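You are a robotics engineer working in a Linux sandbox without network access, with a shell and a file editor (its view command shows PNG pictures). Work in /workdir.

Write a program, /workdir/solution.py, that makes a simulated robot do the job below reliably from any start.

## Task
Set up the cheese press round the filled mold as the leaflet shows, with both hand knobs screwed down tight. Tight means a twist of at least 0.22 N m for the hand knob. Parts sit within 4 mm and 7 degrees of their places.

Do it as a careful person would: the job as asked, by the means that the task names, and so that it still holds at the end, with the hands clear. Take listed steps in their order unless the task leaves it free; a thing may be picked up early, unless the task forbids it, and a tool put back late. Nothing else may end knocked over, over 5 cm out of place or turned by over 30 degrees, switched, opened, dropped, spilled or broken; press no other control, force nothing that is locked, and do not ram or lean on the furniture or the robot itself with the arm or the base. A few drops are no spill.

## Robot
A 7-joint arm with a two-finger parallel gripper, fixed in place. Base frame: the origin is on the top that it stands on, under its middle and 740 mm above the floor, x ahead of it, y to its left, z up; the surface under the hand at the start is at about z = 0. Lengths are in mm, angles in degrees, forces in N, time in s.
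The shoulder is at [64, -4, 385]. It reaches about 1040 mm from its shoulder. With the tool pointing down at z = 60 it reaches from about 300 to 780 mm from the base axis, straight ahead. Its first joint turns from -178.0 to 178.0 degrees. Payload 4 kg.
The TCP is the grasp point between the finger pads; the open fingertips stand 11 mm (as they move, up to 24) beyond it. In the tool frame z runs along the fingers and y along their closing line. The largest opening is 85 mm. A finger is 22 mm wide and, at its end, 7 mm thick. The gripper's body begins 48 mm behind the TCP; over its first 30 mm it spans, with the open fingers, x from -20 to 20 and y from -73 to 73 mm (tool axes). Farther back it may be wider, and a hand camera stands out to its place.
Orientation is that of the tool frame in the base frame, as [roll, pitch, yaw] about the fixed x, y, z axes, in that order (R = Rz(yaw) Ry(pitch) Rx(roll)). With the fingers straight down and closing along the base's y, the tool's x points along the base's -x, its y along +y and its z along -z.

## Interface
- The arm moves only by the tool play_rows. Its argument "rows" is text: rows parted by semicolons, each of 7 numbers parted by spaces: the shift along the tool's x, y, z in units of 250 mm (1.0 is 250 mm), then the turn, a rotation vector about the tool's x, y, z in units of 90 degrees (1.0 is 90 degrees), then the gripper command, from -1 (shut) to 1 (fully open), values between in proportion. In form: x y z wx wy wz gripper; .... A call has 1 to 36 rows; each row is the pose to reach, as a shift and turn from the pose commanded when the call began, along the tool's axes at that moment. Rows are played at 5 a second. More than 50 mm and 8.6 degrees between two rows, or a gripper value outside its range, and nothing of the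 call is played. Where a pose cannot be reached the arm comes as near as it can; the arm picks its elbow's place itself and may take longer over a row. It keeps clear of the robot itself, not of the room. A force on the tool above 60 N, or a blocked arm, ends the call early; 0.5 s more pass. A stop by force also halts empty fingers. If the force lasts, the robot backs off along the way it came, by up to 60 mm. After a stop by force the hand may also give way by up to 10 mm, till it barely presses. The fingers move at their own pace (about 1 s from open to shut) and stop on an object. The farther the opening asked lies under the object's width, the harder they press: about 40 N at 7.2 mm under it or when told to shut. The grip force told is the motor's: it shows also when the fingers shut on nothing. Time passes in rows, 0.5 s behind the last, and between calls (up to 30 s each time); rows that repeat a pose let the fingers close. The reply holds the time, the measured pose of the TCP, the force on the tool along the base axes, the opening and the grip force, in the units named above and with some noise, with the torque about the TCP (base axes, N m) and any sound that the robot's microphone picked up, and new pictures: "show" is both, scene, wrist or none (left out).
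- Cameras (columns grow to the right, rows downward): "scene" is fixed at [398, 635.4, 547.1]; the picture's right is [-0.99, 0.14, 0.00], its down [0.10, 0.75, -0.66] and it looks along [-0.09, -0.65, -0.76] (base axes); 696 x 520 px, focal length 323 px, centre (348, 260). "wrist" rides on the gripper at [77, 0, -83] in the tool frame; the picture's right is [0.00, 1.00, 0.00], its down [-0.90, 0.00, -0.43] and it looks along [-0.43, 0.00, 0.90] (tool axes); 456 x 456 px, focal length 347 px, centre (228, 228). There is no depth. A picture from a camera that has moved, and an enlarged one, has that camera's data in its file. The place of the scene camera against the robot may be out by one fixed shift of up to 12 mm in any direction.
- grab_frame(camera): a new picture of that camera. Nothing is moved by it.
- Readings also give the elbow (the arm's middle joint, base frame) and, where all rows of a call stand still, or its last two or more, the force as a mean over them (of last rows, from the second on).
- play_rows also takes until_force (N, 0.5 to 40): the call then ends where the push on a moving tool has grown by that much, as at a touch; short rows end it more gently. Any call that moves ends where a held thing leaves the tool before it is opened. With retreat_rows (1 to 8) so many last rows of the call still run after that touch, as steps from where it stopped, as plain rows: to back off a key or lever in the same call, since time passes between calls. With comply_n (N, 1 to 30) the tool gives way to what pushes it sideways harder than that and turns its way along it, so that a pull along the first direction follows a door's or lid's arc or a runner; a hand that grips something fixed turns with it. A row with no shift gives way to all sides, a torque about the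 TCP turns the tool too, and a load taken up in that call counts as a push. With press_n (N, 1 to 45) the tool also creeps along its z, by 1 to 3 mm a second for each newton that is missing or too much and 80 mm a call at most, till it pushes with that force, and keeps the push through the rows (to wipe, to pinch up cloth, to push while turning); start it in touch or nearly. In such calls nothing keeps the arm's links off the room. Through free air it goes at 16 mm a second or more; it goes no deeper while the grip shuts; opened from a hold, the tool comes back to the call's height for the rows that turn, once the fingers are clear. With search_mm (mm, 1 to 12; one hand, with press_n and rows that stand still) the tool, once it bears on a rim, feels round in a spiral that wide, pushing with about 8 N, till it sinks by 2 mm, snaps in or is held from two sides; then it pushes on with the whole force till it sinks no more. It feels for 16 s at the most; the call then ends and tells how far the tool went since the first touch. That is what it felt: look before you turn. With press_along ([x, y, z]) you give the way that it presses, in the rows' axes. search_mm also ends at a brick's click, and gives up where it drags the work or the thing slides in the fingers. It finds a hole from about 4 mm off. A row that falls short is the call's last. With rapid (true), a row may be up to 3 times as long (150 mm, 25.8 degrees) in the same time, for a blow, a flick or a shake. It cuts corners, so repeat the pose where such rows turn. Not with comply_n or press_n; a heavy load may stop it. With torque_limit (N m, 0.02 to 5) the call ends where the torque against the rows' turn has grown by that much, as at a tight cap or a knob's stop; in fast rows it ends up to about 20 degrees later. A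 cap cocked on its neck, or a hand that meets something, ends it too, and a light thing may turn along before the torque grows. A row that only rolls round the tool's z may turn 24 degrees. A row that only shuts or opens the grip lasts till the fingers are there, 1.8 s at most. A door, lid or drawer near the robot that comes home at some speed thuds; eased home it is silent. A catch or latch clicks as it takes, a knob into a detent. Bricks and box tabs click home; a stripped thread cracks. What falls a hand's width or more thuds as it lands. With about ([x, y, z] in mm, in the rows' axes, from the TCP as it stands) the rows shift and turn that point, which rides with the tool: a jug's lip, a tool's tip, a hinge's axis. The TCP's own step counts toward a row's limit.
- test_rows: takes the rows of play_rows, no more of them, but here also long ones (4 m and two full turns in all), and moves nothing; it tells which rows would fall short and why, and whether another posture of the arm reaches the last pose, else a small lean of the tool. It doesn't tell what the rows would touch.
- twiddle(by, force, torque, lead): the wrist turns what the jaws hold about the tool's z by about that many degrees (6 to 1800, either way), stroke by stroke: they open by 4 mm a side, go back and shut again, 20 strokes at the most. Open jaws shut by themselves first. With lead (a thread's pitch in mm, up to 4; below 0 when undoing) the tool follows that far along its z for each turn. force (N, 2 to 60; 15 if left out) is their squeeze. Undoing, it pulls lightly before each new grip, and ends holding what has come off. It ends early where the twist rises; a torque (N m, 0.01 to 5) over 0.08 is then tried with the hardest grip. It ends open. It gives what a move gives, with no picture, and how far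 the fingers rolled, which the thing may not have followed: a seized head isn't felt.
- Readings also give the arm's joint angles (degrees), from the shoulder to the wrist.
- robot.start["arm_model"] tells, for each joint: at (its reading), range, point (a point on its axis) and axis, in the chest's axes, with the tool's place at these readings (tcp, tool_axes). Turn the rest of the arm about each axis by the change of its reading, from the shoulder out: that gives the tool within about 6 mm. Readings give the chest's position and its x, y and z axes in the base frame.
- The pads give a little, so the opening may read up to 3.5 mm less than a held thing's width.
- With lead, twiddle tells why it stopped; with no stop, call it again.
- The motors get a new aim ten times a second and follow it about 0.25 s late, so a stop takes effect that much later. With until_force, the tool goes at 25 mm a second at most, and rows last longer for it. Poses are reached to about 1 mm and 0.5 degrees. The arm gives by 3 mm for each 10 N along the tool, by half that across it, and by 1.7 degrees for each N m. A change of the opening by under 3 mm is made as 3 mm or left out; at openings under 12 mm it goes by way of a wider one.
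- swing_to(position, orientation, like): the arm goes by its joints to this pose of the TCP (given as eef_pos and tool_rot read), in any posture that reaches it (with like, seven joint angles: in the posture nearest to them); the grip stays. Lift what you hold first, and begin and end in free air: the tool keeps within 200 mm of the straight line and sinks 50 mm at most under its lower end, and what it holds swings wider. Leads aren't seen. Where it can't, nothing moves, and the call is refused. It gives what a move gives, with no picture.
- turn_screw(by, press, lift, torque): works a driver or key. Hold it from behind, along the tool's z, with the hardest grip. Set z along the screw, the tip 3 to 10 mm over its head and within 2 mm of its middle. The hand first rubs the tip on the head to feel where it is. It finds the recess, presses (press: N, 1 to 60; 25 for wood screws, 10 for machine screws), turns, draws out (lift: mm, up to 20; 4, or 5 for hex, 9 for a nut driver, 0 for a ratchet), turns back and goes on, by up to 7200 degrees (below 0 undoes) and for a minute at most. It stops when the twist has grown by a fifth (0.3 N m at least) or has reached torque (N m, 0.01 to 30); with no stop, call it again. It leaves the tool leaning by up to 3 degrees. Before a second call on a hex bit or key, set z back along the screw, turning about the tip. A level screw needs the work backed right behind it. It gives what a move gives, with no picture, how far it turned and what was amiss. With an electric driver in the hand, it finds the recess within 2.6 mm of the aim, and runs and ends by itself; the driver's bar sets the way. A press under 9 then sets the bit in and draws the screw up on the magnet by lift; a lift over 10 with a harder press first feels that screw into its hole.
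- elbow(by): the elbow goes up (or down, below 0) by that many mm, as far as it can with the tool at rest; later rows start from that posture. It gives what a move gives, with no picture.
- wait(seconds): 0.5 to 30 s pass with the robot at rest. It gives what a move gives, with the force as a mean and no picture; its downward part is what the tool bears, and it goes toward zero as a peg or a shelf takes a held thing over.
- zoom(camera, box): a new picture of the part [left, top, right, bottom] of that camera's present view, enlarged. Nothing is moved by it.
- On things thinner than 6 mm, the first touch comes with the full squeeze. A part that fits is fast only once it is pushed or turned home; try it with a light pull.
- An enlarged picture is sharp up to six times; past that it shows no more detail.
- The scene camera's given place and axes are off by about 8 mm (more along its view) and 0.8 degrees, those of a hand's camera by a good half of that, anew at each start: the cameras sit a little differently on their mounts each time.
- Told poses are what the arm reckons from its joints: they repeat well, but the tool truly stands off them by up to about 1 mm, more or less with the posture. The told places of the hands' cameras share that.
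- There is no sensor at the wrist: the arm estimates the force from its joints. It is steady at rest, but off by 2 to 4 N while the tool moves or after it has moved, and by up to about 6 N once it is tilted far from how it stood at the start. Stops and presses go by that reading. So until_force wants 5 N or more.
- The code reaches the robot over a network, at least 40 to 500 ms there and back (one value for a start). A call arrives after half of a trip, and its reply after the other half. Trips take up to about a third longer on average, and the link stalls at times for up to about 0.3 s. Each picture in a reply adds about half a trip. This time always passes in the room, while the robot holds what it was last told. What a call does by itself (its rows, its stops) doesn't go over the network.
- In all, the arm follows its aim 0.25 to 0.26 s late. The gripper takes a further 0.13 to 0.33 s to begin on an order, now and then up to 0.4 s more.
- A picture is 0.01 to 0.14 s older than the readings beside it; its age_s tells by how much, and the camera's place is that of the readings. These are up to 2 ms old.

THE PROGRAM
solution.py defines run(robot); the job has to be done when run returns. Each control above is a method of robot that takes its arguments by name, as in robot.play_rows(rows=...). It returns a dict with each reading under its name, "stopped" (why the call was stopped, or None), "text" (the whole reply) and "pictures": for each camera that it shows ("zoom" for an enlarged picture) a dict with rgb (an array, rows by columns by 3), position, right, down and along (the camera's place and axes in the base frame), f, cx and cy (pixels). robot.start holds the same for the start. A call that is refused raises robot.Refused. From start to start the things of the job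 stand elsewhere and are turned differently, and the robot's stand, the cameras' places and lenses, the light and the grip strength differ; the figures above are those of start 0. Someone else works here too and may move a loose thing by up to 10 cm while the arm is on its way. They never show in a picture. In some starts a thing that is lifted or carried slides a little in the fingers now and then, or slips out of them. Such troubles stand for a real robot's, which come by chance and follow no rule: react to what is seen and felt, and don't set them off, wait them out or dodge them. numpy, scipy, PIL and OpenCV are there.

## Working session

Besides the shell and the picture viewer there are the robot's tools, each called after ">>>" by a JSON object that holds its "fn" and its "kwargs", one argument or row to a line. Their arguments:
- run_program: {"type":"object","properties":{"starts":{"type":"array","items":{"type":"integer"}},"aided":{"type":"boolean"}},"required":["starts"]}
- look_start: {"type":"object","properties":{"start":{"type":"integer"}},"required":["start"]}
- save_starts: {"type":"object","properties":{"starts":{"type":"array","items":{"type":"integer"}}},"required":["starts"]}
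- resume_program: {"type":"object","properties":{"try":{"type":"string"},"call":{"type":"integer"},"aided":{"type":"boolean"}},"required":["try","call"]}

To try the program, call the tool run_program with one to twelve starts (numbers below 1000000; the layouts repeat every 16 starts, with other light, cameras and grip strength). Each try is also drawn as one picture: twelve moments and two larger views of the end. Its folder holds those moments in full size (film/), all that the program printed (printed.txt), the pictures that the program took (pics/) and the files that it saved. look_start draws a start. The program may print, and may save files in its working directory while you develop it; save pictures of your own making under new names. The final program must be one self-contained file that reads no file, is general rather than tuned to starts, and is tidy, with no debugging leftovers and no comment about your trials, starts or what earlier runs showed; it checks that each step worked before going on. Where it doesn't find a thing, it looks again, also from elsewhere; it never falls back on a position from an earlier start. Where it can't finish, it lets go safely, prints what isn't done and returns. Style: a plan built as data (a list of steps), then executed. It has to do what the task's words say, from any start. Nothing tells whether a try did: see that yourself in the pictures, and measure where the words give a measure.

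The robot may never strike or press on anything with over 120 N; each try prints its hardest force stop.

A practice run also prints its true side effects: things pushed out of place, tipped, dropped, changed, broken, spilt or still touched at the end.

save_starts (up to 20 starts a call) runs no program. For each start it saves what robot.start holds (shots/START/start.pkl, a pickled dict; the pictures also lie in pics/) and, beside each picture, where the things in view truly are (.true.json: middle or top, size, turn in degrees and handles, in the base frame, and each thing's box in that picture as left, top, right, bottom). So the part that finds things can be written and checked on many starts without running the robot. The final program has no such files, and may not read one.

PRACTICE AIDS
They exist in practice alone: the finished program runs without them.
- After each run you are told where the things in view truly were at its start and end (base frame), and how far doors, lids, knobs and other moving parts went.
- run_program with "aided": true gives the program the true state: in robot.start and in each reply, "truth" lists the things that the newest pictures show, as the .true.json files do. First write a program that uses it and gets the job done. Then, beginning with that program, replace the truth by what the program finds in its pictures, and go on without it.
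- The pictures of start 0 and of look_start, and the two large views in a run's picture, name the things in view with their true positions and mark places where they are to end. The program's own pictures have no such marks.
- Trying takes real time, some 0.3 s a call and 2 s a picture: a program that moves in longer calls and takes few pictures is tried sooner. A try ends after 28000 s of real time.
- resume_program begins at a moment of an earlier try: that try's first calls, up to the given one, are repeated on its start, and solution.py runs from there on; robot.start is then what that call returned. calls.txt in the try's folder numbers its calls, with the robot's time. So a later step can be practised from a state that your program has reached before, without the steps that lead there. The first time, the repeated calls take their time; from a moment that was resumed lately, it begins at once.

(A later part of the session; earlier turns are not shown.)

```bash
cd /workdir/dev; cat src/f_work.py
```

```text
# ---------------------------------------------------------------- the plan

@dataclass(frozen=True)
class Step:
    action: str                 # the Worker's method that does it
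    words: str
    kind: Kind = None
    place: float = 0.0          # along the line of the rods
    entry: float = 0.0          # height of the part's foot where it meets its guide
    seat: float = 0.0           # height of its foot where it comes to rest


RODS = (("first", -ROD_OFFSET), ("second", ROD_OFFSET))
PLAN = [
    Step("find_press", "press base found"),
    Step("survey", "parts found"),
    Step("add_part", "whey pan between the pins", PAN, 0.0, PIN_TOP, 33.0),
    Step("add_part", "filled mold in the pan", MOLD, 0.0, 53.0, 37.0),
    Step("add_part", "follower on the curd", FOLLOWER, 0.0, 114.0, 87.0),
    Step("add_part", "pusher block on the follower", PUSHER, 0.0, 125.0, 99.0),
    Step("add_part", "pressure bar over both rods", BAR, 0.0, ROD_TOP, 145.0),
    *(Step("add_part", f"spring on the {n} rod", SPRING, x, ROD_TOP, 163.0) for n, x in RODS),
    *(Step("add_part", f"thrust collar on the {n} rod", COLLAR, x, ROD_TOP, 197.0) for n, x in RODS),
    *(Step("add_knob", f"hand knob screwed onto the {n} rod", KNOB, x, ROD_TOP, 208.0) for n, x in RODS),
    Step("tighten", "both hand knobs tight"),
]
PARTS = [step.kind for step in PLAN if step.kind]

# Where to look for things, in the board's frame.
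LOOKOUTS = ((-320, 40), (320, 80), (0, -220), (0, 260), (-470, -220), (470, -220), (-470, 260), (560, 60))
HOVER = 70.0                    # between the look at a part and the grip on it
BAR_GRIP = 20.0                 # off the bar's middle, so that one of its holes is in view
THREAD_PITCH, TIGHT = 1.25, 0.34
TRIES = 3


class Worker:
    def __init__(self, robot):
        self.robot = robot
        self.arm = Arm(robot)
        self.room = Room()
        self.mount = np.eye(4)  # the hand camera's true pose in its told one
        self.held = None        # with its pose in the tool frame
        self.overviews = []
        self.last_place = None  # of the part in hand or in mind

    # ------------------------------------------------------------ looking and travelling

    def look(self, fingers_margin=4):
        picture = self.robot.grab_frame(camera="wrist")["pictures"]["wrist"]
        view = View(picture, self.mount)
        view.tool = camera_pose(picture) @ inverse(self.arm.told_mount)
        onto_readings = shift(origin(self.arm.pose) - origin(view.tool))
        view.tool, view.camera = onto_readings @ view.tool, onto_readings @ view.camera
        for hull in finger_hulls(self.arm.width):
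            view.cover(apply(view.tool, hull), fingers_margin)
        return view

    def look_at_table(self):
        """A picture in which only loose things and the table are left."""
        view = self.look()
        for hull in self.room.stand_hulls() + self.room.backdrop_hulls() + self.room.press_hulls():
            view.cover(hull)
        return view

    def balls(self):
        balls = [hand_balls(self.arm.width), hand_balls(self.arm.opening)]
        if self.held:
            return np.concatenate([balls[0], moved_balls(self.held.pose, thing_balls(self.held.kind))])
        return np.concatenate(balls)

    def floor(self):
        """How high to stay on the way: above all loose things, wherever they may be moved to."""
        if self.room.leaflet is None:
            return LEAFLET_HEIGHT + 20
        return max([t.kind.height for t in self.room.loose], default=0) + 15

    def travel(self, goal):
        """Goes to a pose. Gives False, without moving, where there is no way."""
        for margin in (18.0, 8.0):
            for way in routes(self.arm, self.room, goal, self.balls(), margin, self.floor()):
                if self.arm.can_follow(way):
                    if not self.arm.follow(way, 30.0 if self.held else 42.0):
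                        raise Setback("the way was cut short")
                    return True
        return False

    def travel_to_any(self, goals, costs, tries=6):
        """Goes to the cheapest of some poses that it can get to, and gives that one's index."""
        for k in np.argsort(costs)[:tries]:
            if np.isfinite(costs[k]) and self.travel(goals[k]):
                return k
        raise Setback("found no way there")

    def swivels(self, poses):
        wrist = self.arm.elbow_and_wrist(poses)[1]
        return wrap(bearing(poses[..., :3, 0]) - bearing(wrist - self.arm.shoulder))

    def room_for(self, poses, balls, but=(), spare=0.0):
        """The clearance at each pose; minus infinity where the arm can't take the pose."""
        clearance = np.full(len(poses), -np.inf)
        able = self.arm.reaches(poses, spare) & (np.abs(self.swivels(poses)) < MOST_SWIVEL)
        if able.any():
            clearance[able] = np.minimum(self.room.clearance(moved_balls(poses[able], balls), but),
                                         self.room.clearance(self.arm.forearm_balls(poses[able]), but, False))
        return clearance

    def aim_at(self, point, distance, swivel=0.0, lean=-20.0):
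        """Brings a point into the middle of the hand camera's view."""
        headings, leans, distances = grid(span(180, 15)[1:], np.arange(-55, 40, 10.0),
                                          distance * np.array([0.8, 1.0, 1.2]))
        poses = stance(headings, leans)
        camera = poses @ self.arm.told_mount
        eyes = point - distances[:, None] * camera[:, :3, 2]
        poses = shift(eyes - origin(camera)) @ poses
        sight = point + np.linspace(0.05, 1, 30)[:, None] * (eyes - point)[:, None]
        good = ((self.room_for(poses, self.balls(), spare=10) > 25) & (camera[:, 2, 2] < -0.65)
                & (poses[:, 2, 3] > self.floor() + 30) & (poses[:, 2, 3] < 440))
        costs = (np.abs(leans - lean) + 0.2 * np.abs(self.swivels(poses) - swivel)
                 + 60 * np.abs(distances / distance - 1) + 60 * (stand_distance(sight).min(1) < 15))
        self.travel_to_any(poses, np.where(good, costs, np.inf))

    # ------------------------------------------------------------ finding the press and the parts

    def guesses_at_press(self):
        """Places where the press may be: as the scene camera shows it, then all round."""
        view = View(self.robot.grab_frame(camera="scene")["pictures"]["scene"])
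        for thing in sightings(view, BOARD, 0.35)[:2]:
            yield thing.middle
        for heading in (0, 45, -45, 90, -90):
            yield apply(turn([0, 0, heading]), vec([460.0]))[0]

    def find_press(self, step=None):
        for guess in self.guesses_at_press():
            self.aim_at(guess, 470.0)
            found = sightings(self.look(25), BOARD)
            if found:
                pose = found[0].pose
                self.room.board = pose @ turn([0, 0, 180 * (origin(inverse(pose))[1] > 0)])
                if self.calibrate():
                    return
        raise Setback("the press base was not found")

    def calibrate(self):
        """Finds the camera's place on its mount together with the press, from several sides."""
        views = []
        for swivel, lean in ((-110, -25), (-40, -5), (40, -15), (110, -25)):
            self.aim_at(origin(self.room.board) + [0, 0, 60], 410.0, swivel, lean)
            views.append(self.look(20))
        board, spread = self.room.board, (15, 15, 0.7, 0, 0, 3)
        for edges_of, reaches, colour in ((press_outline({}), (24, 24, 16, 10, 6), "wood"),
                                          (press_outline({}), (5, 3, 2), None),
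                                          (press_outline(self.room.rods_bare_from()), (5, 4, 3, 2, 2), None)):
            board[2, 3] = 0
            board, change, share = fit(views, edges_of, board, board, spread, reaches,
                                       (5, 5, 6, 0.5, 0.5, 0.5), colour)
            self.mount = self.mount @ change
            for view in views:
                view.camera = view.camera @ change
        self.room.board = board
        self.overviews = views
        return share > 0.6

    def still_loose(self, kind):
        """How many things of a kind must be lying on the table."""
        away = self.room.fitted + [self.held] * bool(self.held)
        return PARTS.count(kind) - sum(t.kind is kind for t in away)

    def take_stock(self, view):
        """Brings the list of loose things up to date with a picture."""
        kinds = [kind for kind in dict.fromkeys(PARTS) if self.still_loose(kind) > 0]
        things = [t for kind in kinds for t in sightings(view, kind)]
        for thing in self.room.loose:
            pixels = view.project(apply(thing.pose, hull_points(thing.kind) * [0.8, 0.8, 1]))
            if (sample(view.clear, pixels) * sample(view.colour("table"), pixels)).mean() < 0.6:
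                things.append(thing)
        kept = []
        for thing in sorted(things, key=lambda t: -t.score):
            apart = all(thing_distance(thing.middle[None], t)[0] > 0.3 * thing.kind.radius for t in kept)
            if apart and sum(t.kind is thing.kind for t in kept) < self.still_loose(thing.kind):
                kept.append(thing)
        self.room.loose = kept

    def lookout(self, spot):
        return apply(self.room.board, vec([spot[0]], [spot[1]]))[0]

    def survey(self, step=None):
        """Finds the wall, the leaflet and the parts."""
        room = self.room
        for count, spot in enumerate(LOOKOUTS):
            try:
                self.aim_at(self.lookout(spot), 540.0)
            except Setback:
                continue
            self.overviews.append(self.look())
            if count == 0:
                continue
            room.wall = find_wall(self.overviews, room.board)
            score, leaflet = find_leaflet(self.overviews, room.board)
            if score > 0.45:
                room.leaflet = leaflet
                for view in self.overviews:
                    for hull in room.stand_hulls() + room.backdrop_hulls() + room.press_hulls():
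                        view.cover(hull)
                    self.take_stock(view)
                if len(room.loose) == len(PARTS):
                    return
        if room.leaflet is None:
            raise Setback("the leaflet was not found")

    def search(self, kind, near):
        """Looks for a part, first round a point and then all over the table."""
        spots = sorted((self.lookout(s) for s in LOOKOUTS), key=lambda p: np.linalg.norm(p - near))
        for swivel in (0, 90):
            for point, distance in [(near, 400.0)] + [(p, 500.0) for p in spots]:
                try:
                    self.aim_at(point, distance, swivel)
                except Setback:
                    continue
                self.take_stock(self.look_at_table())
                if sum(t.kind is kind for t in self.room.loose) == self.still_loose(kind):
                    return
        if not any(t.kind is kind for t in self.room.loose):
            raise Setback(f"no {kind.name} was found")

    # ------------------------------------------------------------ picking up

    def grips(self, thing, opening):
        """Tool poses for gripping a thing, their costs, and which of them are square to it."""
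        kind, heading = thing.kind, bearing(thing.pose[:3, 0])
        headings = heading + (np.array([0, 180.0]) if kind is BAR else
                              np.arange(0, 360, 60.0) if kind is PAN else np.arange(0, 360, 7.5))
        sides = ([BAR_GRIP, 0, -45, 45] if kind is BAR else
                 [-kind.grip_offset, kind.grip_offset] if kind.grip_offset else [0])
        headings, leans, sides = grid(headings, span(64, 4), sides)
        bite = (kind.height - kind.grip_floor) / 2
        slant = np.radians(leans)
        height = kind.grip_floor + np.maximum(bite, bite * np.cos(slant) + FINGER_HALF_WIDTH * np.abs(np.sin(slant)))
        aside = vec(sides, 0, height) if kind is BAR else vec(0, sides, height)
        poses = (shift(origin(thing.pose)) @ turn(vec(z=headings)) @ shift(aside) @ stance(0 * leans, leans)
                 @ shift([0, 0, bite - fingertip(kind.grip_width)]))
        square = (leans == 0) & ((sides == BAR_GRIP) | (kind is not BAR))
        balls = hand_balls(opening)
        clearance = np.min([self.room_for(poses @ shift([0, 0, -back]), balls, [thing]) - margin
                            for back, margin in ((0, 0), (HOVER / 2, 0), (HOVER, 6))], 0)
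        body = moved_balls(poses, balls[balls[:, 2] < -20])
        good = (clearance > 3) & ((body[..., 2] - body[..., 3]).min(1) > 4) & self.arm.reaches(shift(30 * UP) @ poses)
        costs = (100 * ~square + 2 * np.abs(leans) + 0.1 * np.abs(self.swivels(poses))
                 - 3 * np.clip(clearance, 0, 16) + 12 * ~self.arm.reaches(poses, 8))
        return poses, np.where(good, costs, np.inf), square

    def measure(self, thing, radius):
        """A close look at a part on the table. Gives its pose, or None where it isn't there."""
        view = self.look_at_table()
        seen = match_on_table(view, thing.kind, origin(thing.pose), radius)
        if seen.score < 0.45:
            self.room.loose.remove(thing)
            self.take_stock(view)
            return None
        seen = fit_thing(view, seen, seen.pose, (3, 3, 0.4, 0, 0, 2 * (thing.kind is BAR)), 2.5)
        if thing.kind is PAN:
            return shift(origin(seen.pose)) @ turn(vec(z=lug_heading(view, seen)))
        return seen.pose

    def reach_for(self, thing):
        """Brings the open fingers round a part. Gives the part's pose in the tool frame."""
        arm = self.arm
        arm.opening = min(thing.kind.grip_width + 20, WIDE)
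        for _ in range(4):
            poses, costs, square = self.grips(thing, arm.opening)
            hovers = poses @ shift([0, 0, -HOVER])
            errors = inverse(arm.pose) @ hovers
            here = (np.linalg.norm(origin(errors), axis=1) < 12) & (np.abs(rotation_vector(errors)).max(1) < 4)
            costs = costs - 15 * here
            k = np.argmin(costs)
            if here[k] and np.isfinite(costs[k]):
                break
            self.travel_to_any(hovers, costs)
            pose = self.measure(thing, 20)
            if pose is None:
                self.last_place = origin(thing.pose)
                raise Setback(f"the {thing.kind.name} is not where it was")
            thing.pose = pose
        else:
            raise Setback(f"found no grip on the {thing.kind.name}")
        relative = inverse(poses[k]) @ thing.pose
        arm.line(hovers[k])
        if not arm.feel(poses[k], 9.0):
            arm.line(hovers[k])
            raise Setback(f"the fingers met something on the way to the {thing.kind.name}")
        seen = fit_thing(self.look(), thing, thing.pose, (1, 1, 0.3, 0, 0, 0.5 * (thing.kind is BAR)), 1.5)
        note("before closing", seen.score, origin(seen.pose) - origin(thing.pose))
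        if seen.score < 0.35:
            arm.line(hovers[k])
            raise Setback(f"the {thing.kind.name} is not between the fingers")
        thing.pose = seen.pose
        if np.linalg.norm(origin(thing.pose @ inverse(relative)) - origin(arm.pose)) > 1:
            arm.line(thing.pose @ inverse(relative))
        return square[k]

    def holds(self, kind):
        return max(kind.grip_width - 5, 1.0) < self.arm.width < kind.grip_width + 3

    def pick_up(self, thing):
        """Grips a part and lifts it a little. Gives whether the grip is square to it."""
        arm, kind = self.arm, thing.kind
        square = self.reach_for(thing)
        self.last_place = origin(thing.pose)
        arm.grip(0)
        note("gripped", kind.name, arm.width, square)
        if not self.holds(kind):
            arm.grip(kind.grip_width + 20)
            arm.line(arm.backed(HOVER))
            raise Setback(f"the fingers did not shut on the {kind.name}")
        relative = inverse(arm.pose) @ thing.pose
        relative[1, 3] = np.sign(relative[1, 3]) * kind.grip_offset
        self.room.loose.remove(thing)
        self.held = Thing(kind, relative)
        lifts = np.concatenate([vec(z=[25.0])] + [spokes(12) * r + 25 * UP for r in (10, 20, 35, 50)])
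        poses = shift(lifts) @ arm.aim
        above = apply(poses, moved_balls(relative, thing_balls(kind))[:, :3]) * [1, 1, 0] + PLATE[0] * UP
        free = (box_distance(above, *PLATE).min(1) > 18) & (self.room_for(poses, self.balls()) > 2)
        if not arm.line(poses[np.argmax(free)], 10.0):
            raise Setback(f"the {kind.name} did not come up")
        return square

    def fetch(self, kind):
        """Gets a part of a kind into a square grip, moving it to an easier place first if need be."""
        for _ in range(4):
            if not self.held:
                if not any(t.kind is kind for t in self.room.loose):
                    self.search(kind, self.last_place * [1, 1, 0])
                self.square = self.pick_up(next(t for t in self.room.loose if t.kind is kind))
            if self.square:
                return
            self.set_aside()
        raise Setback(f"found no square grip on the {kind.name}")

    # ------------------------------------------------------------ putting down

    def check_grip(self, view):
        """Finds how the part sits in the fingers now."""
        kind, expected = self.held.kind, view.tool @ self.held.pose
        pivot = view.tool @ shift([0, 0, fingertip(kind.grip_width) - (kind.height - kind.grip_floor) / 2])
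        loose = 1.0 * (kind is BAR or kind.grip_offset > 0)
        best = fit_thing(view, Thing(kind, expected), pivot, (1, 0.5, 1, 1, 1.5, loose), 1.5)
        scores = [best.score]
        poses = pivot @ turn(vec(y=span(15, 2.5))) @ inverse(pivot) @ expected
        x, z = grid(span(12, 0.75), span(12, 0.75))
        for guess in edge_scan(view, kind, poses, vec(x, 0, z) @ view.tool[:3, :3].T, 3):
            slid = fit_thing(view, guess, pivot, (3, 0.5, 3, 1, 4, loose), 1.5)
            scores.append(slid.score)
            if slid.score > max(best.score, scores[0] + 0.15):
                best = slid
        change = inverse(pivot) @ best.pose @ inverse(expected) @ pivot
        note("in hand", kind.name, np.array(scores), origin(change), rotation_vector(change))
        if best.score < 0.3:
            raise Setback(f"the {kind.name} is not seen in the fingers")
        self.held.pose = inverse(view.tool) @ best.pose

    def check_press(self, view):
        """Brings the press's pose up to date with a picture from close by."""
        if self.held:
            view.cover(apply(view.tool @ self.held.pose, hull_points(self.held.kind)))
        board = self.room.board
        pose, _, share = fit([view], press_outline(self.room.rods_bare_from()), board, board,
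                             (0.5, 0.5, 0.1, 0, 0, 0.1), (4, 3, 2))
        note("press", share, origin(inverse(board) @ pose), rotation_vector(inverse(board) @ pose))
        self.room.board = pose

    def let_go(self, back=HOVER):
        arm, kind = self.arm, self.held.kind
        thing = Thing(kind, arm.pose @ self.held.pose, 1.0)
        self.held = None
        arm.grip(kind.grip_width + 14)
        arm.line(arm.backed(back), 20.0)
        return thing

    def set_aside(self):
        """Puts the held part down on a free spot where it can be gripped squarely."""
        arm, room, kind = self.arm, self.room, self.held.kind
        spots = apply(room.board, vec(*grid(span(520, 40), span(280, 40))))
        size = max(kind.half_length, kind.radius)
        radii = np.linalg.norm((spots - arm.shoulder)[:, :2], axis=1)
        space = np.minimum(room.distance(spots + 10 * UP), room.distance(spots + 90 * UP)) - size
        costs = np.linalg.norm(spots - origin(arm.pose), axis=1) - 5 * np.minimum(space, 80)
        good = np.flatnonzero((space > 25) & (radii > 300 + size) & (radii < 680 - size))
        spots = spots[good[np.argsort(costs[good])][:12]]
        which, headings = grid(np.arange(len(spots)), np.arange(0, 360, 15.0))
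        targets = shift(spots[which]) @ turn(vec(z=headings))
        poses = targets @ inverse(self.held.pose)
        clearance = np.min([self.room_for(p, self.balls(), spare=10) for p in
                            (poses, shift(40 * UP) @ poses, poses @ shift([0, 0, -HOVER]))], 0)
        costs = 3 * which + 0.3 * np.abs(self.swivels(poses))
        k = self.travel_to_any(shift(40 * UP) @ poses, np.where(clearance > 20, costs, np.inf))
        self.check_grip(self.look())
        goal = targets[k] @ inverse(self.held.pose)
        arm.line(shift(15 * UP) @ goal)
        arm.feel(shift(-4 * UP) @ goal, 6.0, 2.5)
        room.loose.insert(0, self.let_go())

    def bring_over(self, step):
        """Carries the held part to just above its place. Gives that place's pose at table height."""
        arm, room, kind = self.arm, self.room, step.kind
        headings = np.arange(0, 360, 180.0 if kind is BAR else 60.0 if kind is PAN else 15.0)
        places = shift([step.place, 0, 0]) @ turn(vec(z=headings))
        poses = room.board @ places @ inverse(self.held.pose)
        aside = [0, 0, 0] if step.entry < ROD_TOP else [0, 34, 0] if kind is BAR else [-kind.radius - 2, 0, 0]
        hovers = shift((step.entry + 22) * UP) @ poses @ shift(aside)
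        balls = hand_balls(kind.grip_width + 14)
        clearance = np.min([self.room_for(p, balls[balls[:, 2] < -20], spare=5) for p in
                            (hovers, shift(step.seat * UP) @ poses, shift((step.seat + HOVER) * UP) @ poses)], 0)
        costs = 0.2 * np.abs(self.swivels(hovers)) - np.clip(clearance, 0, 35)
        k = self.travel_to_any(hovers, np.where(clearance > 4, costs, np.inf))
        view = self.look()
        self.check_grip(view)
        self.check_press(view)
        place = room.board @ places[k]
        if kind in (MOLD, FOLLOWER, PUSHER):
            place[:2, 3] += (room.fitted[-1].pose - place)[:2, 3] * (1.0 if kind is PUSHER else 0.5)
        return place

    def foot(self):
        """The height of the held part's foot above the table."""
        return (self.arm.pose @ self.held.pose)[2, 3] - self.room.board[2, 3]

    def lower_onto(self, step, depth, past=6.0):
        """Lowers the held part at its place till its foot is down at a given height."""
        arm = self.arm
        tool = self.bring_over(step) @ inverse(self.held.pose)
        arm.line(shift((step.entry + 14) * UP) @ tool)
        arm.arrive(shift((step.entry + 4) * UP) @ tool)
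        note("lined up", origin(arm.pose) - origin(tool) - (step.entry + 4) * UP, arm.force)
        arm.feel(arm.raised(depth - past - self.foot()), 7.0, 3.0)
        note("lowered", self.foot(), (origin(arm.pose) - origin(tool))[:2], arm.force)
        if self.foot() < depth + 2.5:
            return
        reply = arm.call("play_rows", rows=arm.rows([arm.aim] * 2), press_n=9, search_mm=4)
        note("searched", self.foot())
        if self.foot() > depth + 2.5:
            raise Setback(f"the {step.kind.name} did not go down to its place")

    def add_part(self, step):
        self.fetch(step.kind)
        self.lower_onto(step, step.seat, -1.0 if step.kind in (SPRING, COLLAR) else 6.0)
        thing = self.let_go()
        thing.pose[2, 3] = self.room.board[2, 3] + step.seat
        view = self.look()
        if step.kind is FOLLOWER:
            view.keep_only(apply(self.room.fitted[-1].pose, spokes(32) * 45.5 + MOLD.height * UP))
        seen = fit_thing(view, thing, thing.pose, (1, 1, 0.3, 0.3, 0.3, 1.0 * (step.kind is BAR)), 2.0)
        note("placed", seen.score, origin(inverse(self.room.board) @ thing.pose), origin(inverse(self.room.board) @ seen.pose), angle_between(seen.pose[:3, 2], UP))
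        self.room.fitted.append(seen)

    # ------------------------------------------------------------ the knobs

    def screw(self, knob, degrees):
        """Turns the knob between the fingers. Gives whether it has come tight."""
        arm = self.arm
        top = arm.pose[2, 3]
        reply = arm.call("twiddle", by=float(np.clip(degrees, 90, 1800)), force=20, torque=TIGHT, lead=THREAD_PITCH)
        arm.opening = arm.width
        knob.pose[2, 3] -= top - arm.pose[2, 3]
        note("twiddle", knob.pose[2, 3], reply["stopped"], reply["text"].split("chest axes")[1][55:], reply["ft_torque"])
        return bool(reply["stopped"]) or len(reply["text"].split("chest axes")[1].strip().split("\n")) > 3

    def leave_knob(self):
        self.arm.grip(KNOB.grip_width + 20)
        self.arm.line(self.arm.backed(HOVER))
        self.arm.swivel_to(np.clip(self.arm.polar_now()[3], -60, 60))

    def add_knob(self, step):
        arm = self.arm
        self.fetch(KNOB)
        self.lower_onto(step, 214.5)
        before = self.foot()
        rolls = np.linspace(0, min(arm.joints[6] + 165, 260), 18)[1:]
        arm.call("play_rows", rows=arm.rows(arm.aim @ turn(vec(z=rolls))), press_n=6)
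        note("started", rolls[-1], before, self.foot(), arm.force, arm.joints)
        seated = arm.aim
        free = arm.feel(arm.raised(6), 8.0, 1.5)
        note("pulled", free, self.foot(), arm.force)
        if free:
            raise Setback("the hand knob did not take the thread")
        arm.line(seated)
        knob = Thing(KNOB, self.room.board @ shift([step.place, 0, self.foot()]))
        self.held = None
        self.room.fitted.append(knob)
        self.screw(knob, 360)
        self.leave_knob()

    def take_knob(self, knob):
        """Brings the open fingers round a knob on its rod."""
        arm = self.arm
        arm.opening = KNOB.grip_width + 20
        height = KNOB.grip_floor + fingertip(KNOB.grip_width)
        poses = shift(origin(knob.pose) + height * UP) @ stance(np.arange(0, 360, 15.0))
        hovers = shift(HOVER * UP) @ poses
        free = self.room_for(hovers, self.balls(), spare=5) > 10
        k = self.travel_to_any(hovers, np.where(free, np.abs(self.swivels(poses)), np.inf))
        view = self.look()
        seen = fit_thing(view, knob, knob.pose, (0.3, 0.3, 3, 0, 0, 0), 2.0)
        note("knob", seen.score, origin(seen.pose) - origin(knob.pose))
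        arm.feel(poses[k], 9.0)

    def tighten(self, step):
        """Screws the knobs down in turn, so that the bar stays level, till both are tight."""
        knobs = [t for t in self.room.fitted if t.kind is KNOB]
        tight = 0
        for count in range(14):
            knob, other = knobs[(count + 1) % 2], knobs[count % 2]
            goal = min(other.pose[2, 3], knob.pose[2, 3], 208) - THREAD_PITCH
            self.take_knob(knob)
            stopped = False
            while not stopped and knob.pose[2, 3] > goal + 0.4:
                stopped = self.screw(knob, (knob.pose[2, 3] - goal) / THREAD_PITCH * 360)
            tight = tight + 1 if stopped else 0
            self.leave_knob()
            if tight == 3:
                return
        raise Setback("the hand knobs did not come tight")

    # ------------------------------------------------------------ setbacks

    def recover(self):
        """Takes stock of the hand after a setback and brings it up clear."""
        arm = self.arm
        arm.call("wait", seconds=1.0)
        if self.held and not self.holds(self.held.kind):
            self.last_place = origin(arm.pose @ self.held.pose)
            note("LOST", self.held.kind.name, origin(arm.pose @ self.held.pose))
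            self.held = None
        for _ in range(4):
            if self.room.clearance(moved_balls(arm.pose, self.balls())) < 10:
                arm.feel(arm.raised(30), 12.0)

    def carry_out(self, step):
        fitted = len(self.room.fitted)
        for _ in range(TRIES):
            if len(self.room.fitted) > fitted:
                return True
            try:
                getattr(self, step.action)(step)
                return True
            except (Setback, self.robot.Refused):
                self.recover()
        return False


def run(robot):
    worker = Worker(robot)
    for index, step in enumerate(PLAN):
        note("STEP", step.words)
        if not worker.carry_out(step):
            print("Not done: " + "; ".join(s.words for s in PLAN[index:]) + ".")
            return
    print("The cheese press is set up and both hand knobs are tight.")
```

```bash
cd /workdir/dev; cat hooks.py build.sh ed.py ev.sh rep.py t_det.py fake.py; ls /workdir/runs | tail -30
```

```text
# ---- development hooks
import pickle as _pk, time as _time, traceback as _tb
from PIL import Image as _Im
np.set_printoptions(precision=2, suppress=True, linewidth=220)
_D = dict(n=0, t=0, calls=0, rec=[], log=open('calls.log', 'w'))
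_N = open('notes.log', 'w')
def note(*a):
    print('[%.0f c%d p%d]' % (_D['t'], _D['calls'], _D['n']), *[round(float(x), 2) if isinstance(x, (float, np.floating)) else x for x in a], file=_N, flush=True)
class _Spy:
    def __init__(s, r): s._r = r; s.start = r.start; s.Refused = r.Refused
    def __getattr__(s, n):
        def f(**k):
            try: r = getattr(s._r, n)(**k)
            except s.Refused as e: note('REFUSED', n, str(e)[:200]); raise
            _D['calls'] += 1; _D['t'] = r.get('time', _D['t'])
            extra = [l for l in r['text'].split('\n') if l.split(':')[0] not in ('time','eef_pos','tool_rot','contact_force','ft_torque','gripper_width','finger_force','joint angles','elbow','chest position','chest axes',"joints allow a turn about the tool's z of")]
            print(_D['calls'], n, {a: (b if a != 'rows' else b.count(';') + 1) for a, b in k.items()}, *[r.get(x) for x in ('time','eef_pos','tool_rot','contact_force','ft_torque','gripper_width','finger_force','joint angles')], extra, file=_D['log'], flush=True)
            if n == 'play_rows' and [e for e in extra if 'as much as was asked' not in e and 'mean force' not in e]: note('   !', [e[:130] for e in extra])
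            if n == 'test_rows' and 'every row' not in r['text']: note('   test', r['text'][r['text'].find('('):][:130])
            for c, p in r['pictures'].items(): _D['n'] += 1; _D['pic'] = p; _D['truth'] = r.get('truth')
            return r
        return f
_look = Worker.look
def _spy_look(self, *a, **k):
    v = _look(self, *a, **k); v.n = _D['n']; v.raw = _D['pic']['rgb']; v.ov = v.raw.copy()
    import sys
    _D['rec'].append(dict(n=v.n, camera=v.camera, truth=_D.get('truth'), pic={a: b for a, b in _D['pic'].items() if a != 'rgb'}, mount=self.mount, tool=v.tool, width=self.arm.width, by=sys._getframe(1).f_code.co_name + '/' + sys._getframe(2).f_code.co_name, board=self.room.board, leaflet=self.room.leaflet, held=self.held and (self.held.kind.name, self.held.pose.copy()), loose=[(t.kind.name, t.pose.copy()) for t in self.room.loose], fitted=[(t.kind.name, t.pose.copy()) for t in self.room.fitted]))
    _D.setdefault('views', []).append(v)
    for old in _D['views'][:-14]: _save(old)
    del _D['views'][:-14]
    return v
def _save(v):
    im = v.ov.copy(); edge = cv2.morphologyEx(np.uint8(v.clear > .5), cv2.MORPH_GRADIENT, np.ones((2, 2), np.uint8)) > 0; im[edge] = (255, 255, 0)
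    cv2.putText(im, str(v.n), (8, 24), 0, .7, (255, 255, 255), 2); _Im.fromarray(im).save('v%03d.jpg' % v.n, quality=90)
Worker.look = _spy_look
_fit = fit
def fit(views, edges_of, *a, **k):
    r = _fit(views, edges_of, *a, **k)
    for v in views:
        if hasattr(v, 'ov'):
            if len(views) > 1: v.ov = v.raw.copy()
            e, px, _ = trace(v, edges_of, r[0], v.camera @ r[1])
            for u in px[e.seen & (sample(v.clear, px) > .5)]: cv2.circle(v.ov, tuple(int(c) for c in u * 16), 13, (255, 0, 255), -1, cv2.LINE_AA, 4)
    if len(views) > 1: note('calib', r[2], origin(r[0]), bearing(r[0][:3, 0]), origin(r[1]), rotation_vector(r[1]))
    return r
_survey = Worker.survey
def _spy_survey(self, step=None):
    _survey(self); r = self.room
    note('survey', r.wall, origin(inverse(r.board) @ r.leaflet), [(t.kind.name[-6:], *origin(t.pose)[:2].round().astype(int).tolist(), round(float(t.score), 2)) for t in r.loose])
Worker.survey = _spy_survey
_co = Worker.carry_out
def _spy_co(self, step):
    T = lambda t: t and (t.kind.name, t.pose, t.score); r = self.room
    _pk.dump(dict(index=PLAN.index(step), arm={k: v for k, v in vars(self.arm).items() if k != 'robot'}, room=dict(vars(r), loose=[T(t) for t in r.loose], fitted=[T(t) for t in r.fitted]), held=T(self.held), rest={k: v for k, v in vars(self).items() if k not in ('robot', 'arm', 'room', 'held', 'overviews')}), open('state%03d.pkl' % _D['calls'], 'wb'))
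    return _co(self, step)
Worker.carry_out = _spy_co
def resumed(robot, file):
    s = _pk.load(open(file, 'rb')); K = {k.name: k for k in PARTS}; T = lambda t: t and Thing(K[t[0]], t[1], t[2])
    w = Worker.__new__(Worker); w.robot = robot; w.arm = Arm.__new__(Arm); vars(w.arm).update(s['arm'], robot=robot); w.room = Room()
    vars(w.room).update(s['room'], loose=[T(t) for t in s['room']['loose']], fitted=[T(t) for t in s['room']['fitted']]); vars(w).update(s['rest'], held=T(s['held']), overviews=[])
    return w, s['index']
_sb = Setback.__init__
def _spy_sb(self, *a): note('SETBACK', *a); _sb(self, *a)
Setback.__init__ = _spy_sb
_run = run
def run(robot):
    t0 = _time.process_time()
    try: _run(_Spy(robot))
    except Exception: print(_tb.format_exc()[-500:]); note('CRASH', _tb.format_exc()[-900:])
    finally:
        for v in _D.get('views', []): _save(v)
        _pk.dump(_D['rec'], open('rec.pkl', 'wb')); note('cpu', _time.process_time() - t0)
#!/bin/sh
cd /workdir/dev; cat src/[a-z]_*.py hooks.py "$@" > ../solution.py; python3 -m py_compile ../solution.py; rm -rf ../__pycache__; date
"""sub(file, old, new): exact, unique replacement; between(file, first, upto, new): replaces a span."""
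def _p(f): 
    import glob; return glob.glob('/workdir/dev/src/%s_*.py'%f)[0] if len(f)==1 else '/workdir/dev/'+f
def sub(f,old,new):
    s=open(_p(f)).read(); assert s.count(old)==1,(f,s.count(old),old[:70]); open(_p(f),'w').write(s.replace(old,new))
def between(f,a,b,new):
    s=open(_p(f)).read(); assert s.count(a)==1,(f,s.count(a),a); i=s.index(a); j=s.index(b,i+1) if b else len(s); open(_p(f),'w').write(s[:i]+new+s[j:])
#!/bin/sh
# unusual events of the given run folders
for d in "$@"; do echo "== $d $(tail -1 $d/notes.log | cut -c1-30)"; grep -E "SETBACK|LOST|REFUSED|CRASH|   !|searched|gripped.*False" $d/notes.log | grep -v "it sank and bears" | cut -c1-${W:-190} | head -${H:-14}; done
"""Replay helpers: views of a recorded run."""
import sys, pickle, glob, json
exec(''.join(open(f).read() for f in sorted(glob.glob('/workdir/dev/src/[a-z]_*.py'))))
from PIL import Image
np.set_printoptions(precision=2, suppress=True, linewidth=200)
def note(*a): print(*a)
KINDS={k.name:k for k in (PAN,MOLD,FOLLOWER,PUSHER,BAR,SPRING,COLLAR,KNOB,BOARD)}
def rundir(r): return glob.glob('/workdir/runs/%03d_*'%r)[0] if isinstance(r,int) else '/workdir/runs/%03d_start%d'%r
_c={}
def recs(r):
    if r not in _c:
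        d=rundir(r); R={x['n']:x for x in pickle.load(open(d+'/rec.pkl','rb'))}
        fs=sorted(glob.glob(d+'/pics/*_wrist.json')); J=[np.array(json.load(open(f))['position']) for f in fs]; j=0
        for n,x in R.items():
            while j<len(fs) and np.abs(J[j]-x['pic']['position']).max()>.06: j+=1
            x['file']=fs[j][:-4]+'png' if j<len(fs) else None; j+=1
        _c[r]=R
    return _c[r]
def view(r,n,margin=4):
    x=recs(r)[n]; rgb=np.array(Image.open(x['file']).convert('RGB')); v=View(dict(x['pic'],rgb=rgb),x['mount']); v.tool=x['tool']; v.camera=x.get('camera',v.camera); v.raw=rgb; v.x=x
    for h in finger_hulls(x['width']): v.cover(apply(v.tool,h),margin)
    return v
def tile(v,things,c,half=110,size=600):
    """crop round world point c with the things' edges"""
    u=v.project(np.array([c]))[0]; k=size/(2*half); M=np.float32([[k,0,size/2-k*u[0]],[0,k,size/2-k*u[1]]])
    im=cv2.warpAffine(v.raw,M,(size,size),flags=cv2.INTER_CUBIC)
    g=max(1,min(3.,140/np.percentile(im,90).clip(1))); im=np.uint8(np.clip(im*g,0,255))
    for t,col in zip(things,[(255,0,255),(0,255,255),(255,255,0)]*5):
        e,px,_=trace(v,outline(t.kind),t.pose)
        for p in px[e.seen&(sample(v.clear,px)>.5)]: cv2.circle(im,tuple(int(a) for a in (M@[*p,1])*16),20,col,-1,cv2.LINE_AA,4)
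    return im
def sheet(ims,cols=3):
    ims=list(ims); ims+=[ims[0]*0]*(-len(ims)%cols); Image.fromarray(np.vstack([np.hstack(ims[i:i+cols]) for i in range(0,len(ims),cols)])).save('/tmp/a.png')
exec(open('/workdir/dev/rep.py').read())
NM={'whey pan':PAN,'filled cheese mold':MOLD,'follower':FOLLOWER,'pusher block':PUSHER,'pressure bar':BAR,'press spring':SPRING,'thrust collar':COLLAR,'hand knob':KNOB,'cheese press base':BOARD}
def truths(x): return [Thing(NM[t['name']],nudge([*t['centre'][:2],t['foot_top_z'][0],0,0,t['yaw']])) for t in x['truth'] or [] if t['name'] in NM]
if __name__=='__main__':
  run=int(sys.argv[1])
  for s in map(int,sys.argv[2:]):
    R=recs((run,s)); S={k:[] for k in NM.values()}; F=[]
    for n in list(R)[:8]:
        v=view((run,s),n); T=truths(v.x); room=Room(); b=[t for t in T if t.kind is BOARD]
        for h in room.stand_hulls(): v.cover(h)
        for k in [BOARD]+list(NM.values())[:-1]:
            G=sightings(v,k,0.3)
            for t in T:
                if t.kind is k and sample(v.clear,v.project(apply(t.pose,hull_points(k)))).mean()>.9: S[k].append(max([g.score for g in G if np.linalg.norm(g.middle-t.middle)<15],default=0))
            F+=[(k.name[-6:],n,round(float(g.score),2)) for g in G if g.score>.6 and not any(t.kind is k and np.linalg.norm(g.middle-t.middle)<25 for t in T)]
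            if k is BOARD and b:
                room.board=b[0].pose
                for h in room.press_hulls(): v.cover(h,6)
    print(s,' '.join('%s %.2f/%.2f'%(k.name[-5:],min(a),np.median(a)) for k,a in S.items() if a),'\n    false',F[:9],len(F),flush=True)
"""Offline planner check on the true layouts with an ideal arm."""
import sys, pickle, json, time, glob
exec(''.join(open(f).read() for f in sorted(glob.glob('/workdir/dev/src/[a-z]_*.py'))))
np.set_printoptions(precision=0, suppress=True, linewidth=200)
def note(*a): pass
NM={'whey pan':PAN,'filled cheese mold':MOLD,'follower':FOLLOWER,'pusher block':PUSHER,'pressure bar':BAR,'press spring':SPRING,'thrust collar':COLLAR,'hand knob':KNOB}
class Fake:
    def __init__(s,start):
        s.start=start; s.pose=shift(start['eef_pos']); s.pose[:3,:3]=Rotation.from_euler('xyz',start['tool_rot'],degrees=True).as_matrix(); s.t=0; s.w=85; s.minc=99; s.first=True
    def test_rows(s,rows): return {'text':'every row is in reach'}
    def play_rows(s,rows,**k):
        a=np.array([[float(x) for x in r.split()] for r in rows.split(';')]); assert len(a)<=36
        P=s.pose@shift(a[:,:3]*250)@turn(a[:,3:6]*90); Q=np.concatenate([[s.pose],P]); d=inverse(Q[:-1])@Q[1:]
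        assert np.linalg.norm(origin(d),axis=1).max()<50 and np.linalg.norm(rotation_vector(d),axis=1).max()<8.6,(np.linalg.norm(origin(d),axis=1),np.linalg.norm(rotation_vector(d),axis=1))
        s.pose=P[-1]; s.t+=len(a)*.2+.7; s.w=(a[-1,6]+1)*42.5
        if s.worker.target is not None and s.w<1: s.w=s.worker.target.grip_width
        return dict(eef_pos=list(origin(s.pose)),tool_rot=list(Rotation.from_matrix(s.pose[:3,:3]).as_euler('xyz',degrees=True)),gripper_width=s.w,contact_force=[0,0,0],stopped=None,text='',time=s.t,**{'joint angles':[0,0,0,0,0,0,s.worker.arm.polar(s.pose)[3]]})
def world(i):
    s=pickle.load(open(f'/workdir/shots/{i}/start.pkl','rb'))
    T=[json.load(open(f'/workdir/shots/{j}/pics/000_{c}.true.json'))['things'] for j in (i%16,i%16+16) for c in ('scene','wrist')]
    b=[t for t in sum(T,[]) if t['name']=='cheese press base'][0]
    f=Fake(s); w=Worker(f); f.worker=w; w.target=None
    w.room.board=nudge([*b['centre'][:2],0,0,0,b['yaw']]); w.room.wall=455
    lf=[t for t in sum(T,[]) if t['name']=='cheese press leaflet']
    w.lf=nudge([*lf[0]['centre'][:2],0,0,0,lf[0]['yaw']])@shift([0,-96,0]) if lf else w.room.board@shift([290,218,0])
    w.all=[Thing(NM[t['name']],nudge([*t['centre'][:2],0,0,0,t['yaw']]),1) for t in T[0] if t['name'] in NM]
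    return f,w
if __name__=='__main__':
  for i in map(int,sys.argv[1:]):
    f,w=world(i); t0=time.time(); out=[]
    class V: tool=np.eye(4)
    w.look=lambda *a:V(); w.measure=lambda t,r:t.pose; w.check_grip=w.check_press=lambda v:None
    scan=lambda v,k,p,*a:Thing(k,p[0],1); fit_thing=lambda v,t,*a:Thing(t.kind,t.pose,1)
    try:
        for sw,le in ((-110,-25),(-40,-5),(40,-15),(110,-25)): w.aim_at(origin(w.room.board)+[0,0,60],410.,sw,le)
        for sp in LOOKOUTS[:2]: w.aim_at(w.lookout(sp),540.)
        w.room.leaflet=w.lf; w.room.loose=w.all
        og=w.arm.grip
        def grip(o):
            if o==0:
                p=w.arm.polar(w.arm.pose); l=np.hypot(*p[4:])
                if l>1: out.append('%s r%.0f lean%.0f sw%.0f d%.0f'%(w.target.name[-6:],p[0],l,p[3],np.linalg.norm(w.arm.elbow_and_wrist(w.arm.pose)[1]-w.arm.shoulder)))
            og(o)
        w.arm.grip=grip
        for st in PLAN:
            if not st.kind: continue
            w.target=st.kind; w.fetch(st.kind); w.lower_onto(st,st.seat,0); w.room.fitted.append(w.let_go())
    except Setback as e: out.append('FAIL %s: %s'%(w.target and w.target.name,e))
    print(i,'t%.0f cpu%.0f'%(f.t,time.time()-t0),out,flush=True)
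002_start4
003_start4
004_start4
006_start0
007_start0
008_start5
009_start5
010_start5
011_start5
012_start1
012_start2
012_start3
013_start0
013_start1
013_start11
013_start13
013_start14
013_start15
013_start2
013_start3
013_start4
013_start6
013_start8
013_start9
```

```bash
cd /workdir/runs; W=200 H=12 ../dev/ev.sh 013_*; grep -E "twiddle|knob|started|pulled" 013_start2/notes.log | cut -c1-220
```

```text
[32 c22 p8] survey 445.0 [285. 220.   0.] [('d knob', 70, 600, 0.99), ('d knob', 277, 453, 0.97), ('spring', 529, 116, 0.94), ('spring', 176, 87, 0.89), ('llower', 359, -80, 0.88), ('d mold', 227, 622, 0.87), ('collar', 
[364 c218 p51] STEP hand knob screwed onto the first rod
[377 c225 p53] gripped hand knob 40.5 True
[385 c229 p54] in hand hand knob [0.73 0.74 0.7  0.63] [-0.05  0.16 -0.33] [ 0.21 -0.67 -0.  ]
[396 c235 p54] started 161.8 216.32 215.83 [-4.3 -2.   5.5] [70.7, 15.6, 18.2, 123.6, -6.8, 41.4, -150.0]
[398 c236 p54] pulled False 215.83 [-5.2 -2.6  2.5]
[436 c238 p54] twiddle 214.49 None ingers rolled: 360.0
[443 c241 p54] STEP hand knob screwed onto the second rod
[455 c248 p56] gripped hand knob 40.5 True
[462 c252 p57] in hand hand knob [0.78 0.74 0.75 0.5 ] [-0.15  0.11  0.51] [0.01 0.58 0.  ]
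[471 c256 p57] started 156.4 215.1 214.6 [-2.4 -1.3  4.8] [42.7, 18.4, 23.7, 120.4, -10.8, 43.5, -146.3]
[472 c257 p57] pulled False 214.6 [-2.1 -0.8  1.4]
[508 c259 p57] twiddle 213.88 None ingers rolled: 360.0
[515 c262 p57] STEP both hand knobs tight
[519 c265 p58] knob 0.86 [ 0.12 -0.16 -0.43]
[591 c267 p58] twiddle 212.48 None ingers rolled: 960.0
[655 c268 p58] twiddle 211.78 None ingers rolled: 720.0
[719 c269 p58] twiddle 210.78 None ingers rolled: 720.0
[757 c270 p58] twiddle 211.18 the twist at the wrist rose to the torque asked for ingers rolled: 180.0
[766 c276 p59] knob 0.83 [-0.01  0.12 -1.16]
[808 c278 p59] twiddle 214.29 the twist at the wrist rose to the torque asked for ingers rolled: 160.0
[816 c284 p60] knob 0.41 [ 0.11 -0.11  0.7 ]
[833 c286 p60] twiddle 211.68 the twist at the wrist rose to the torque asked for ingers rolled: 1.0
bash: ../dev/ev.sh: Permission denied
```

```bash
cd /workdir/runs; grep twiddle 013_start2/calls.log | cut -c1-420; ls 013_start2 | grep -v jpg; nproc
```

```text
238 twiddle {'by': 360.0, 'force': 20, 'torque': 0.34, 'lead': 1.25} 436.2 [241.9, 267.3, 244.4] [-179.4, 0.6, -101.9] [-2.2, 0.5, 1.2] [0.1, -0.14, 0.16] 60.5 0.1 [59.2, 15.4, 4.1, 123.5, -1.2, 40.4, -156.2] ['mean force: [-2.05, 0.47, 1.14]', 'fingers rolled: 360.0', 'strokes: 3']
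259 twiddle {'by': 360.0, 'force': 20, 'torque': 0.34, 'lead': 1.25} 508.3 [369.6, 139.8, 243.1] [179.2, 0.0, -134.4] [-1.9, -0.6, 0.6] [0.22, -0.11, -0.03] 60.5 0.1 [70.4, 27.9, 64.4, 121.3, -33.6, 51.5, -120.5] ['mean force: [-1.89, -0.56, 0.51]', 'fingers rolled: 360.0', 'strokes: 3']
267 twiddle {'by': 1800.0, 'force': 20, 'torque': 0.34, 'lead': 1.25} 590.7 [369.3, 139.6, 240.6] [179.4, -0.3, 149.8] [-0.6, 0.4, 0.8] [0.09, 0.07, 0.13] 60.0 0.1 [79.0, 45.6, 89.2, 122.3, -51.2, 67.9, -175.1] ['mean force: [-0.73, 0.49, 0.87]', 'fingers rolled: 960.0', 'strokes: 6']
268 twiddle {'by': 1651.5295220041337, 'force': 20, 'torque': 0.34, 'lead': 1.25} 655.2 [369.4, 139.2, 239.9] [179.6, -0.1, 149.2] [-1.5, 0.2, 1.4] [0.11, -0.13, 0.16] 59.6 0.1 [79.3, 46.3, 89.8, 122.3, -51.6, 68.4, -175.4] ['mean force: [-1.32, 0.04, 1.51]', 'fingers rolled: 720.0', 'strokes: 5']
269 twiddle {'by': 1449.9295220041365, 'force': 20, 'torque': 0.34, 'lead': 1.25} 718.8 [368.8, 140.5, 238.9] [180.0, 0.0, 148.9] [-0.5, 0.6, 1.1] [0.13, -0.08, 0.03] 59.1 0.1 [79.5, 47.1, 90.2, 122.1, -51.8, 68.9, -175.8] ['mean force: [-0.88, -0.32, 1.11]', 'fingers rolled: 720.0', 'strokes: 5']
270 twiddle {'by': 1161.9295220041367, 'force': 20, 'torque': 0.34, 'lead': 1.25} 757.1 [368.8, 140.0, 239.3] [-179.7, -0.1, -43.5] [-0.2, 0.4, 0.4] [0.2, -0.06, 0.2] 58.4 0.1 [56.6, 20.9, 41.8, 121.8, -20.2, 43.8, -45.5] ['mean force: [0.11, -0.24, 0.18]', 'fingers rolled: 180.0', 'strokes: 4', 'stopped: the twist at the wrist rose to the torque asked for']
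278 twiddle {'by': 1800.0, 'force': 20, 'torque': 0.34, 'lead': 1.25} 808.0 [242.0, 267.0, 242.7] [179.9, 0.1, 114.2] [-0.5, 0.4, 1.0] [0.03, 0.0, 0.17] 59.6 0.0 [30.5, 19.2, -31.5, 122.1, 15.0, 42.3, 42.5] ['mean force: [-0.45, 0.38, 1.13]', 'fingers rolled: 160.0', 'strokes: 3', 'stopped: the twist at the wrist rose to the torque asked for']
286 twiddle {'by': 1277.1295220041384, 'force': 20, 'torque': 0.34, 'lead': 1.25} 832.7 [369.5, 140.1, 240.3] [179.9, 0.0, 25.0] [-0.8, -0.7, 1.3] [0.25, 0.07, 0.01] 58.4 0.0 [16.4, 18.6, -9.8, 120.0, 4.9, 41.7, -4.3] ['mean force: [-0.77, -0.71, 1.22]', 'fingers rolled: 1.0', 'strokes: 2', 'stopped: the twist at the wrist rose to the torque asked for']
calls.log
calls.txt
film
film.png
notes.log
pics
printed.txt
rec.pkl
solution.py
state000.pkl
state016.pkl
state022.pkl
state042.pkl
state061.pkl
state078.pkl
state112.pkl
state129.pkl
state149.pkl
state182.pkl
state199.pkl
state218.pkl
state241.pkl
state262.pkl
2
```

```bash
cd /workdir/runs; W=220 H=14 sh ../dev/ev.sh 013_*; cat 013_start2/printed.txt | cut -c1-400 | head -40
```

```text
== 013_start0 [159 c74 p24] cpu 6.91
[49 c23 p8] SETBACK the press base was not found
[103 c48 p16] SETBACK the press base was not found
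[157 c73 p24] SETBACK the press base was not found
== 013_start1 [184 c74 p24] cpu 8.88
[56 c23 p8] SETBACK the press base was not found
[118 c48 p16] SETBACK the press base was not found
[181 c73 p24] SETBACK the press base was not found
== 013_start11 [647 c319 p72] cpu 15.91
[154 c83 p24] gripped follower 21.6 False
[317 c164 p40] searched 159.27
[361 c184 p44] searched 157.16
[379 c194 p47] gripped thrust collar 28.3 False
[473 c243 p57] gripped hand knob 39.6 False
[479 c246 p57]    ! ['stopped in row 11: the held thing left the tool; the commanded pose is now the measured one']
[479 c246 p57] SETBACK the way was cut short
[481 c247 p57] LOST hand knob [ 594.13 -466.41   48.14]
[495 c255 p59] gripped hand knob 40.0 False
[625 c308 p70] SETBACK the hand knob is not between the fingers
[635 c313 p71] SETBACK the hand knob is not between the fingers
[645 c318 p72] SETBACK the hand knob is not between the fingers
== 013_start13 [123 c63 p21] cpu 8.65
[38 c20 p7] SETBACK the press base was not found
[80 c41 p14] SETBACK the press base was not found
[122 c62 p21] SETBACK the press base was not found
== 013_start14 [133 c63 p21] cpu 8.38
[40 c20 p7] SETBACK the press base was not found
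[86 c41 p14] SETBACK the press base was not found
[130 c62 p21] SETBACK the press base was not found
== 013_start15 [151 c72 p24] cpu 6.94
[44 c23 p8] SETBACK the press base was not found
[96 c47 p16] SETBACK the press base was not found
[149 c71 p24] SETBACK the press base was not found
== 013_start2 [837 c289 p60] cpu 13.37
[142 c85 p23] gripped pusher block 47.6 False
[263 c156 p38] gripped spring 17.7 False
== 013_start3 [116 c63 p21] cpu 4.76
[38 c20 p7] SETBACK the press base was not found
[76 c41 p14] SETBACK the press base was not found
[115 c62 p21] SETBACK the press base was not found
== 013_start4 [160 c72 p24] cpu 7.21
[52 c23 p8] SETBACK the press base was not found
[105 c47 p16] SETBACK the press base was not found
[157 c71 p24] SETBACK the press base was not found
== 013_start6 [892 c312 p64] cpu 13.73
[92 c45 p13]    ! ['mean force: [0.69, 0.25, 5.94]', 'the tool went since the first touch: [1.9, -2.0, -1.5]']
[92 c45 p13] searched 34.65
[109 c56 p16] gripped filled mold 5.2 False
[194 c108 p27] gripped pusher block 48.1 False
[313 c167 p39]    ! ['mean force: [-1.61, -0.42, 6.89]', 'the tool went since the first touch: [-0.7, 1.4, -3.1]']
[313 c167 p39] searched 158.1
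[346 c186 p43] searched 157.48
[491 c254 p57] gripped hand knob 40.3 False
== 013_start8 [216 c130 p31] cpu 10.37
[199 c121 p31] SETBACK the fingers met something on the way to the pressure bar
[207 c125 p31] SETBACK the fingers met something on the way to the pressure bar
[215 c129 p31] SETBACK the fingers met something on the way to the pressure bar
== 013_start9 [841 c283 p58] cpu 12.09
[152 c89 p23] gripped pusher block 48.4 False
The cheese press is set up and both hand knobs are tight.
```

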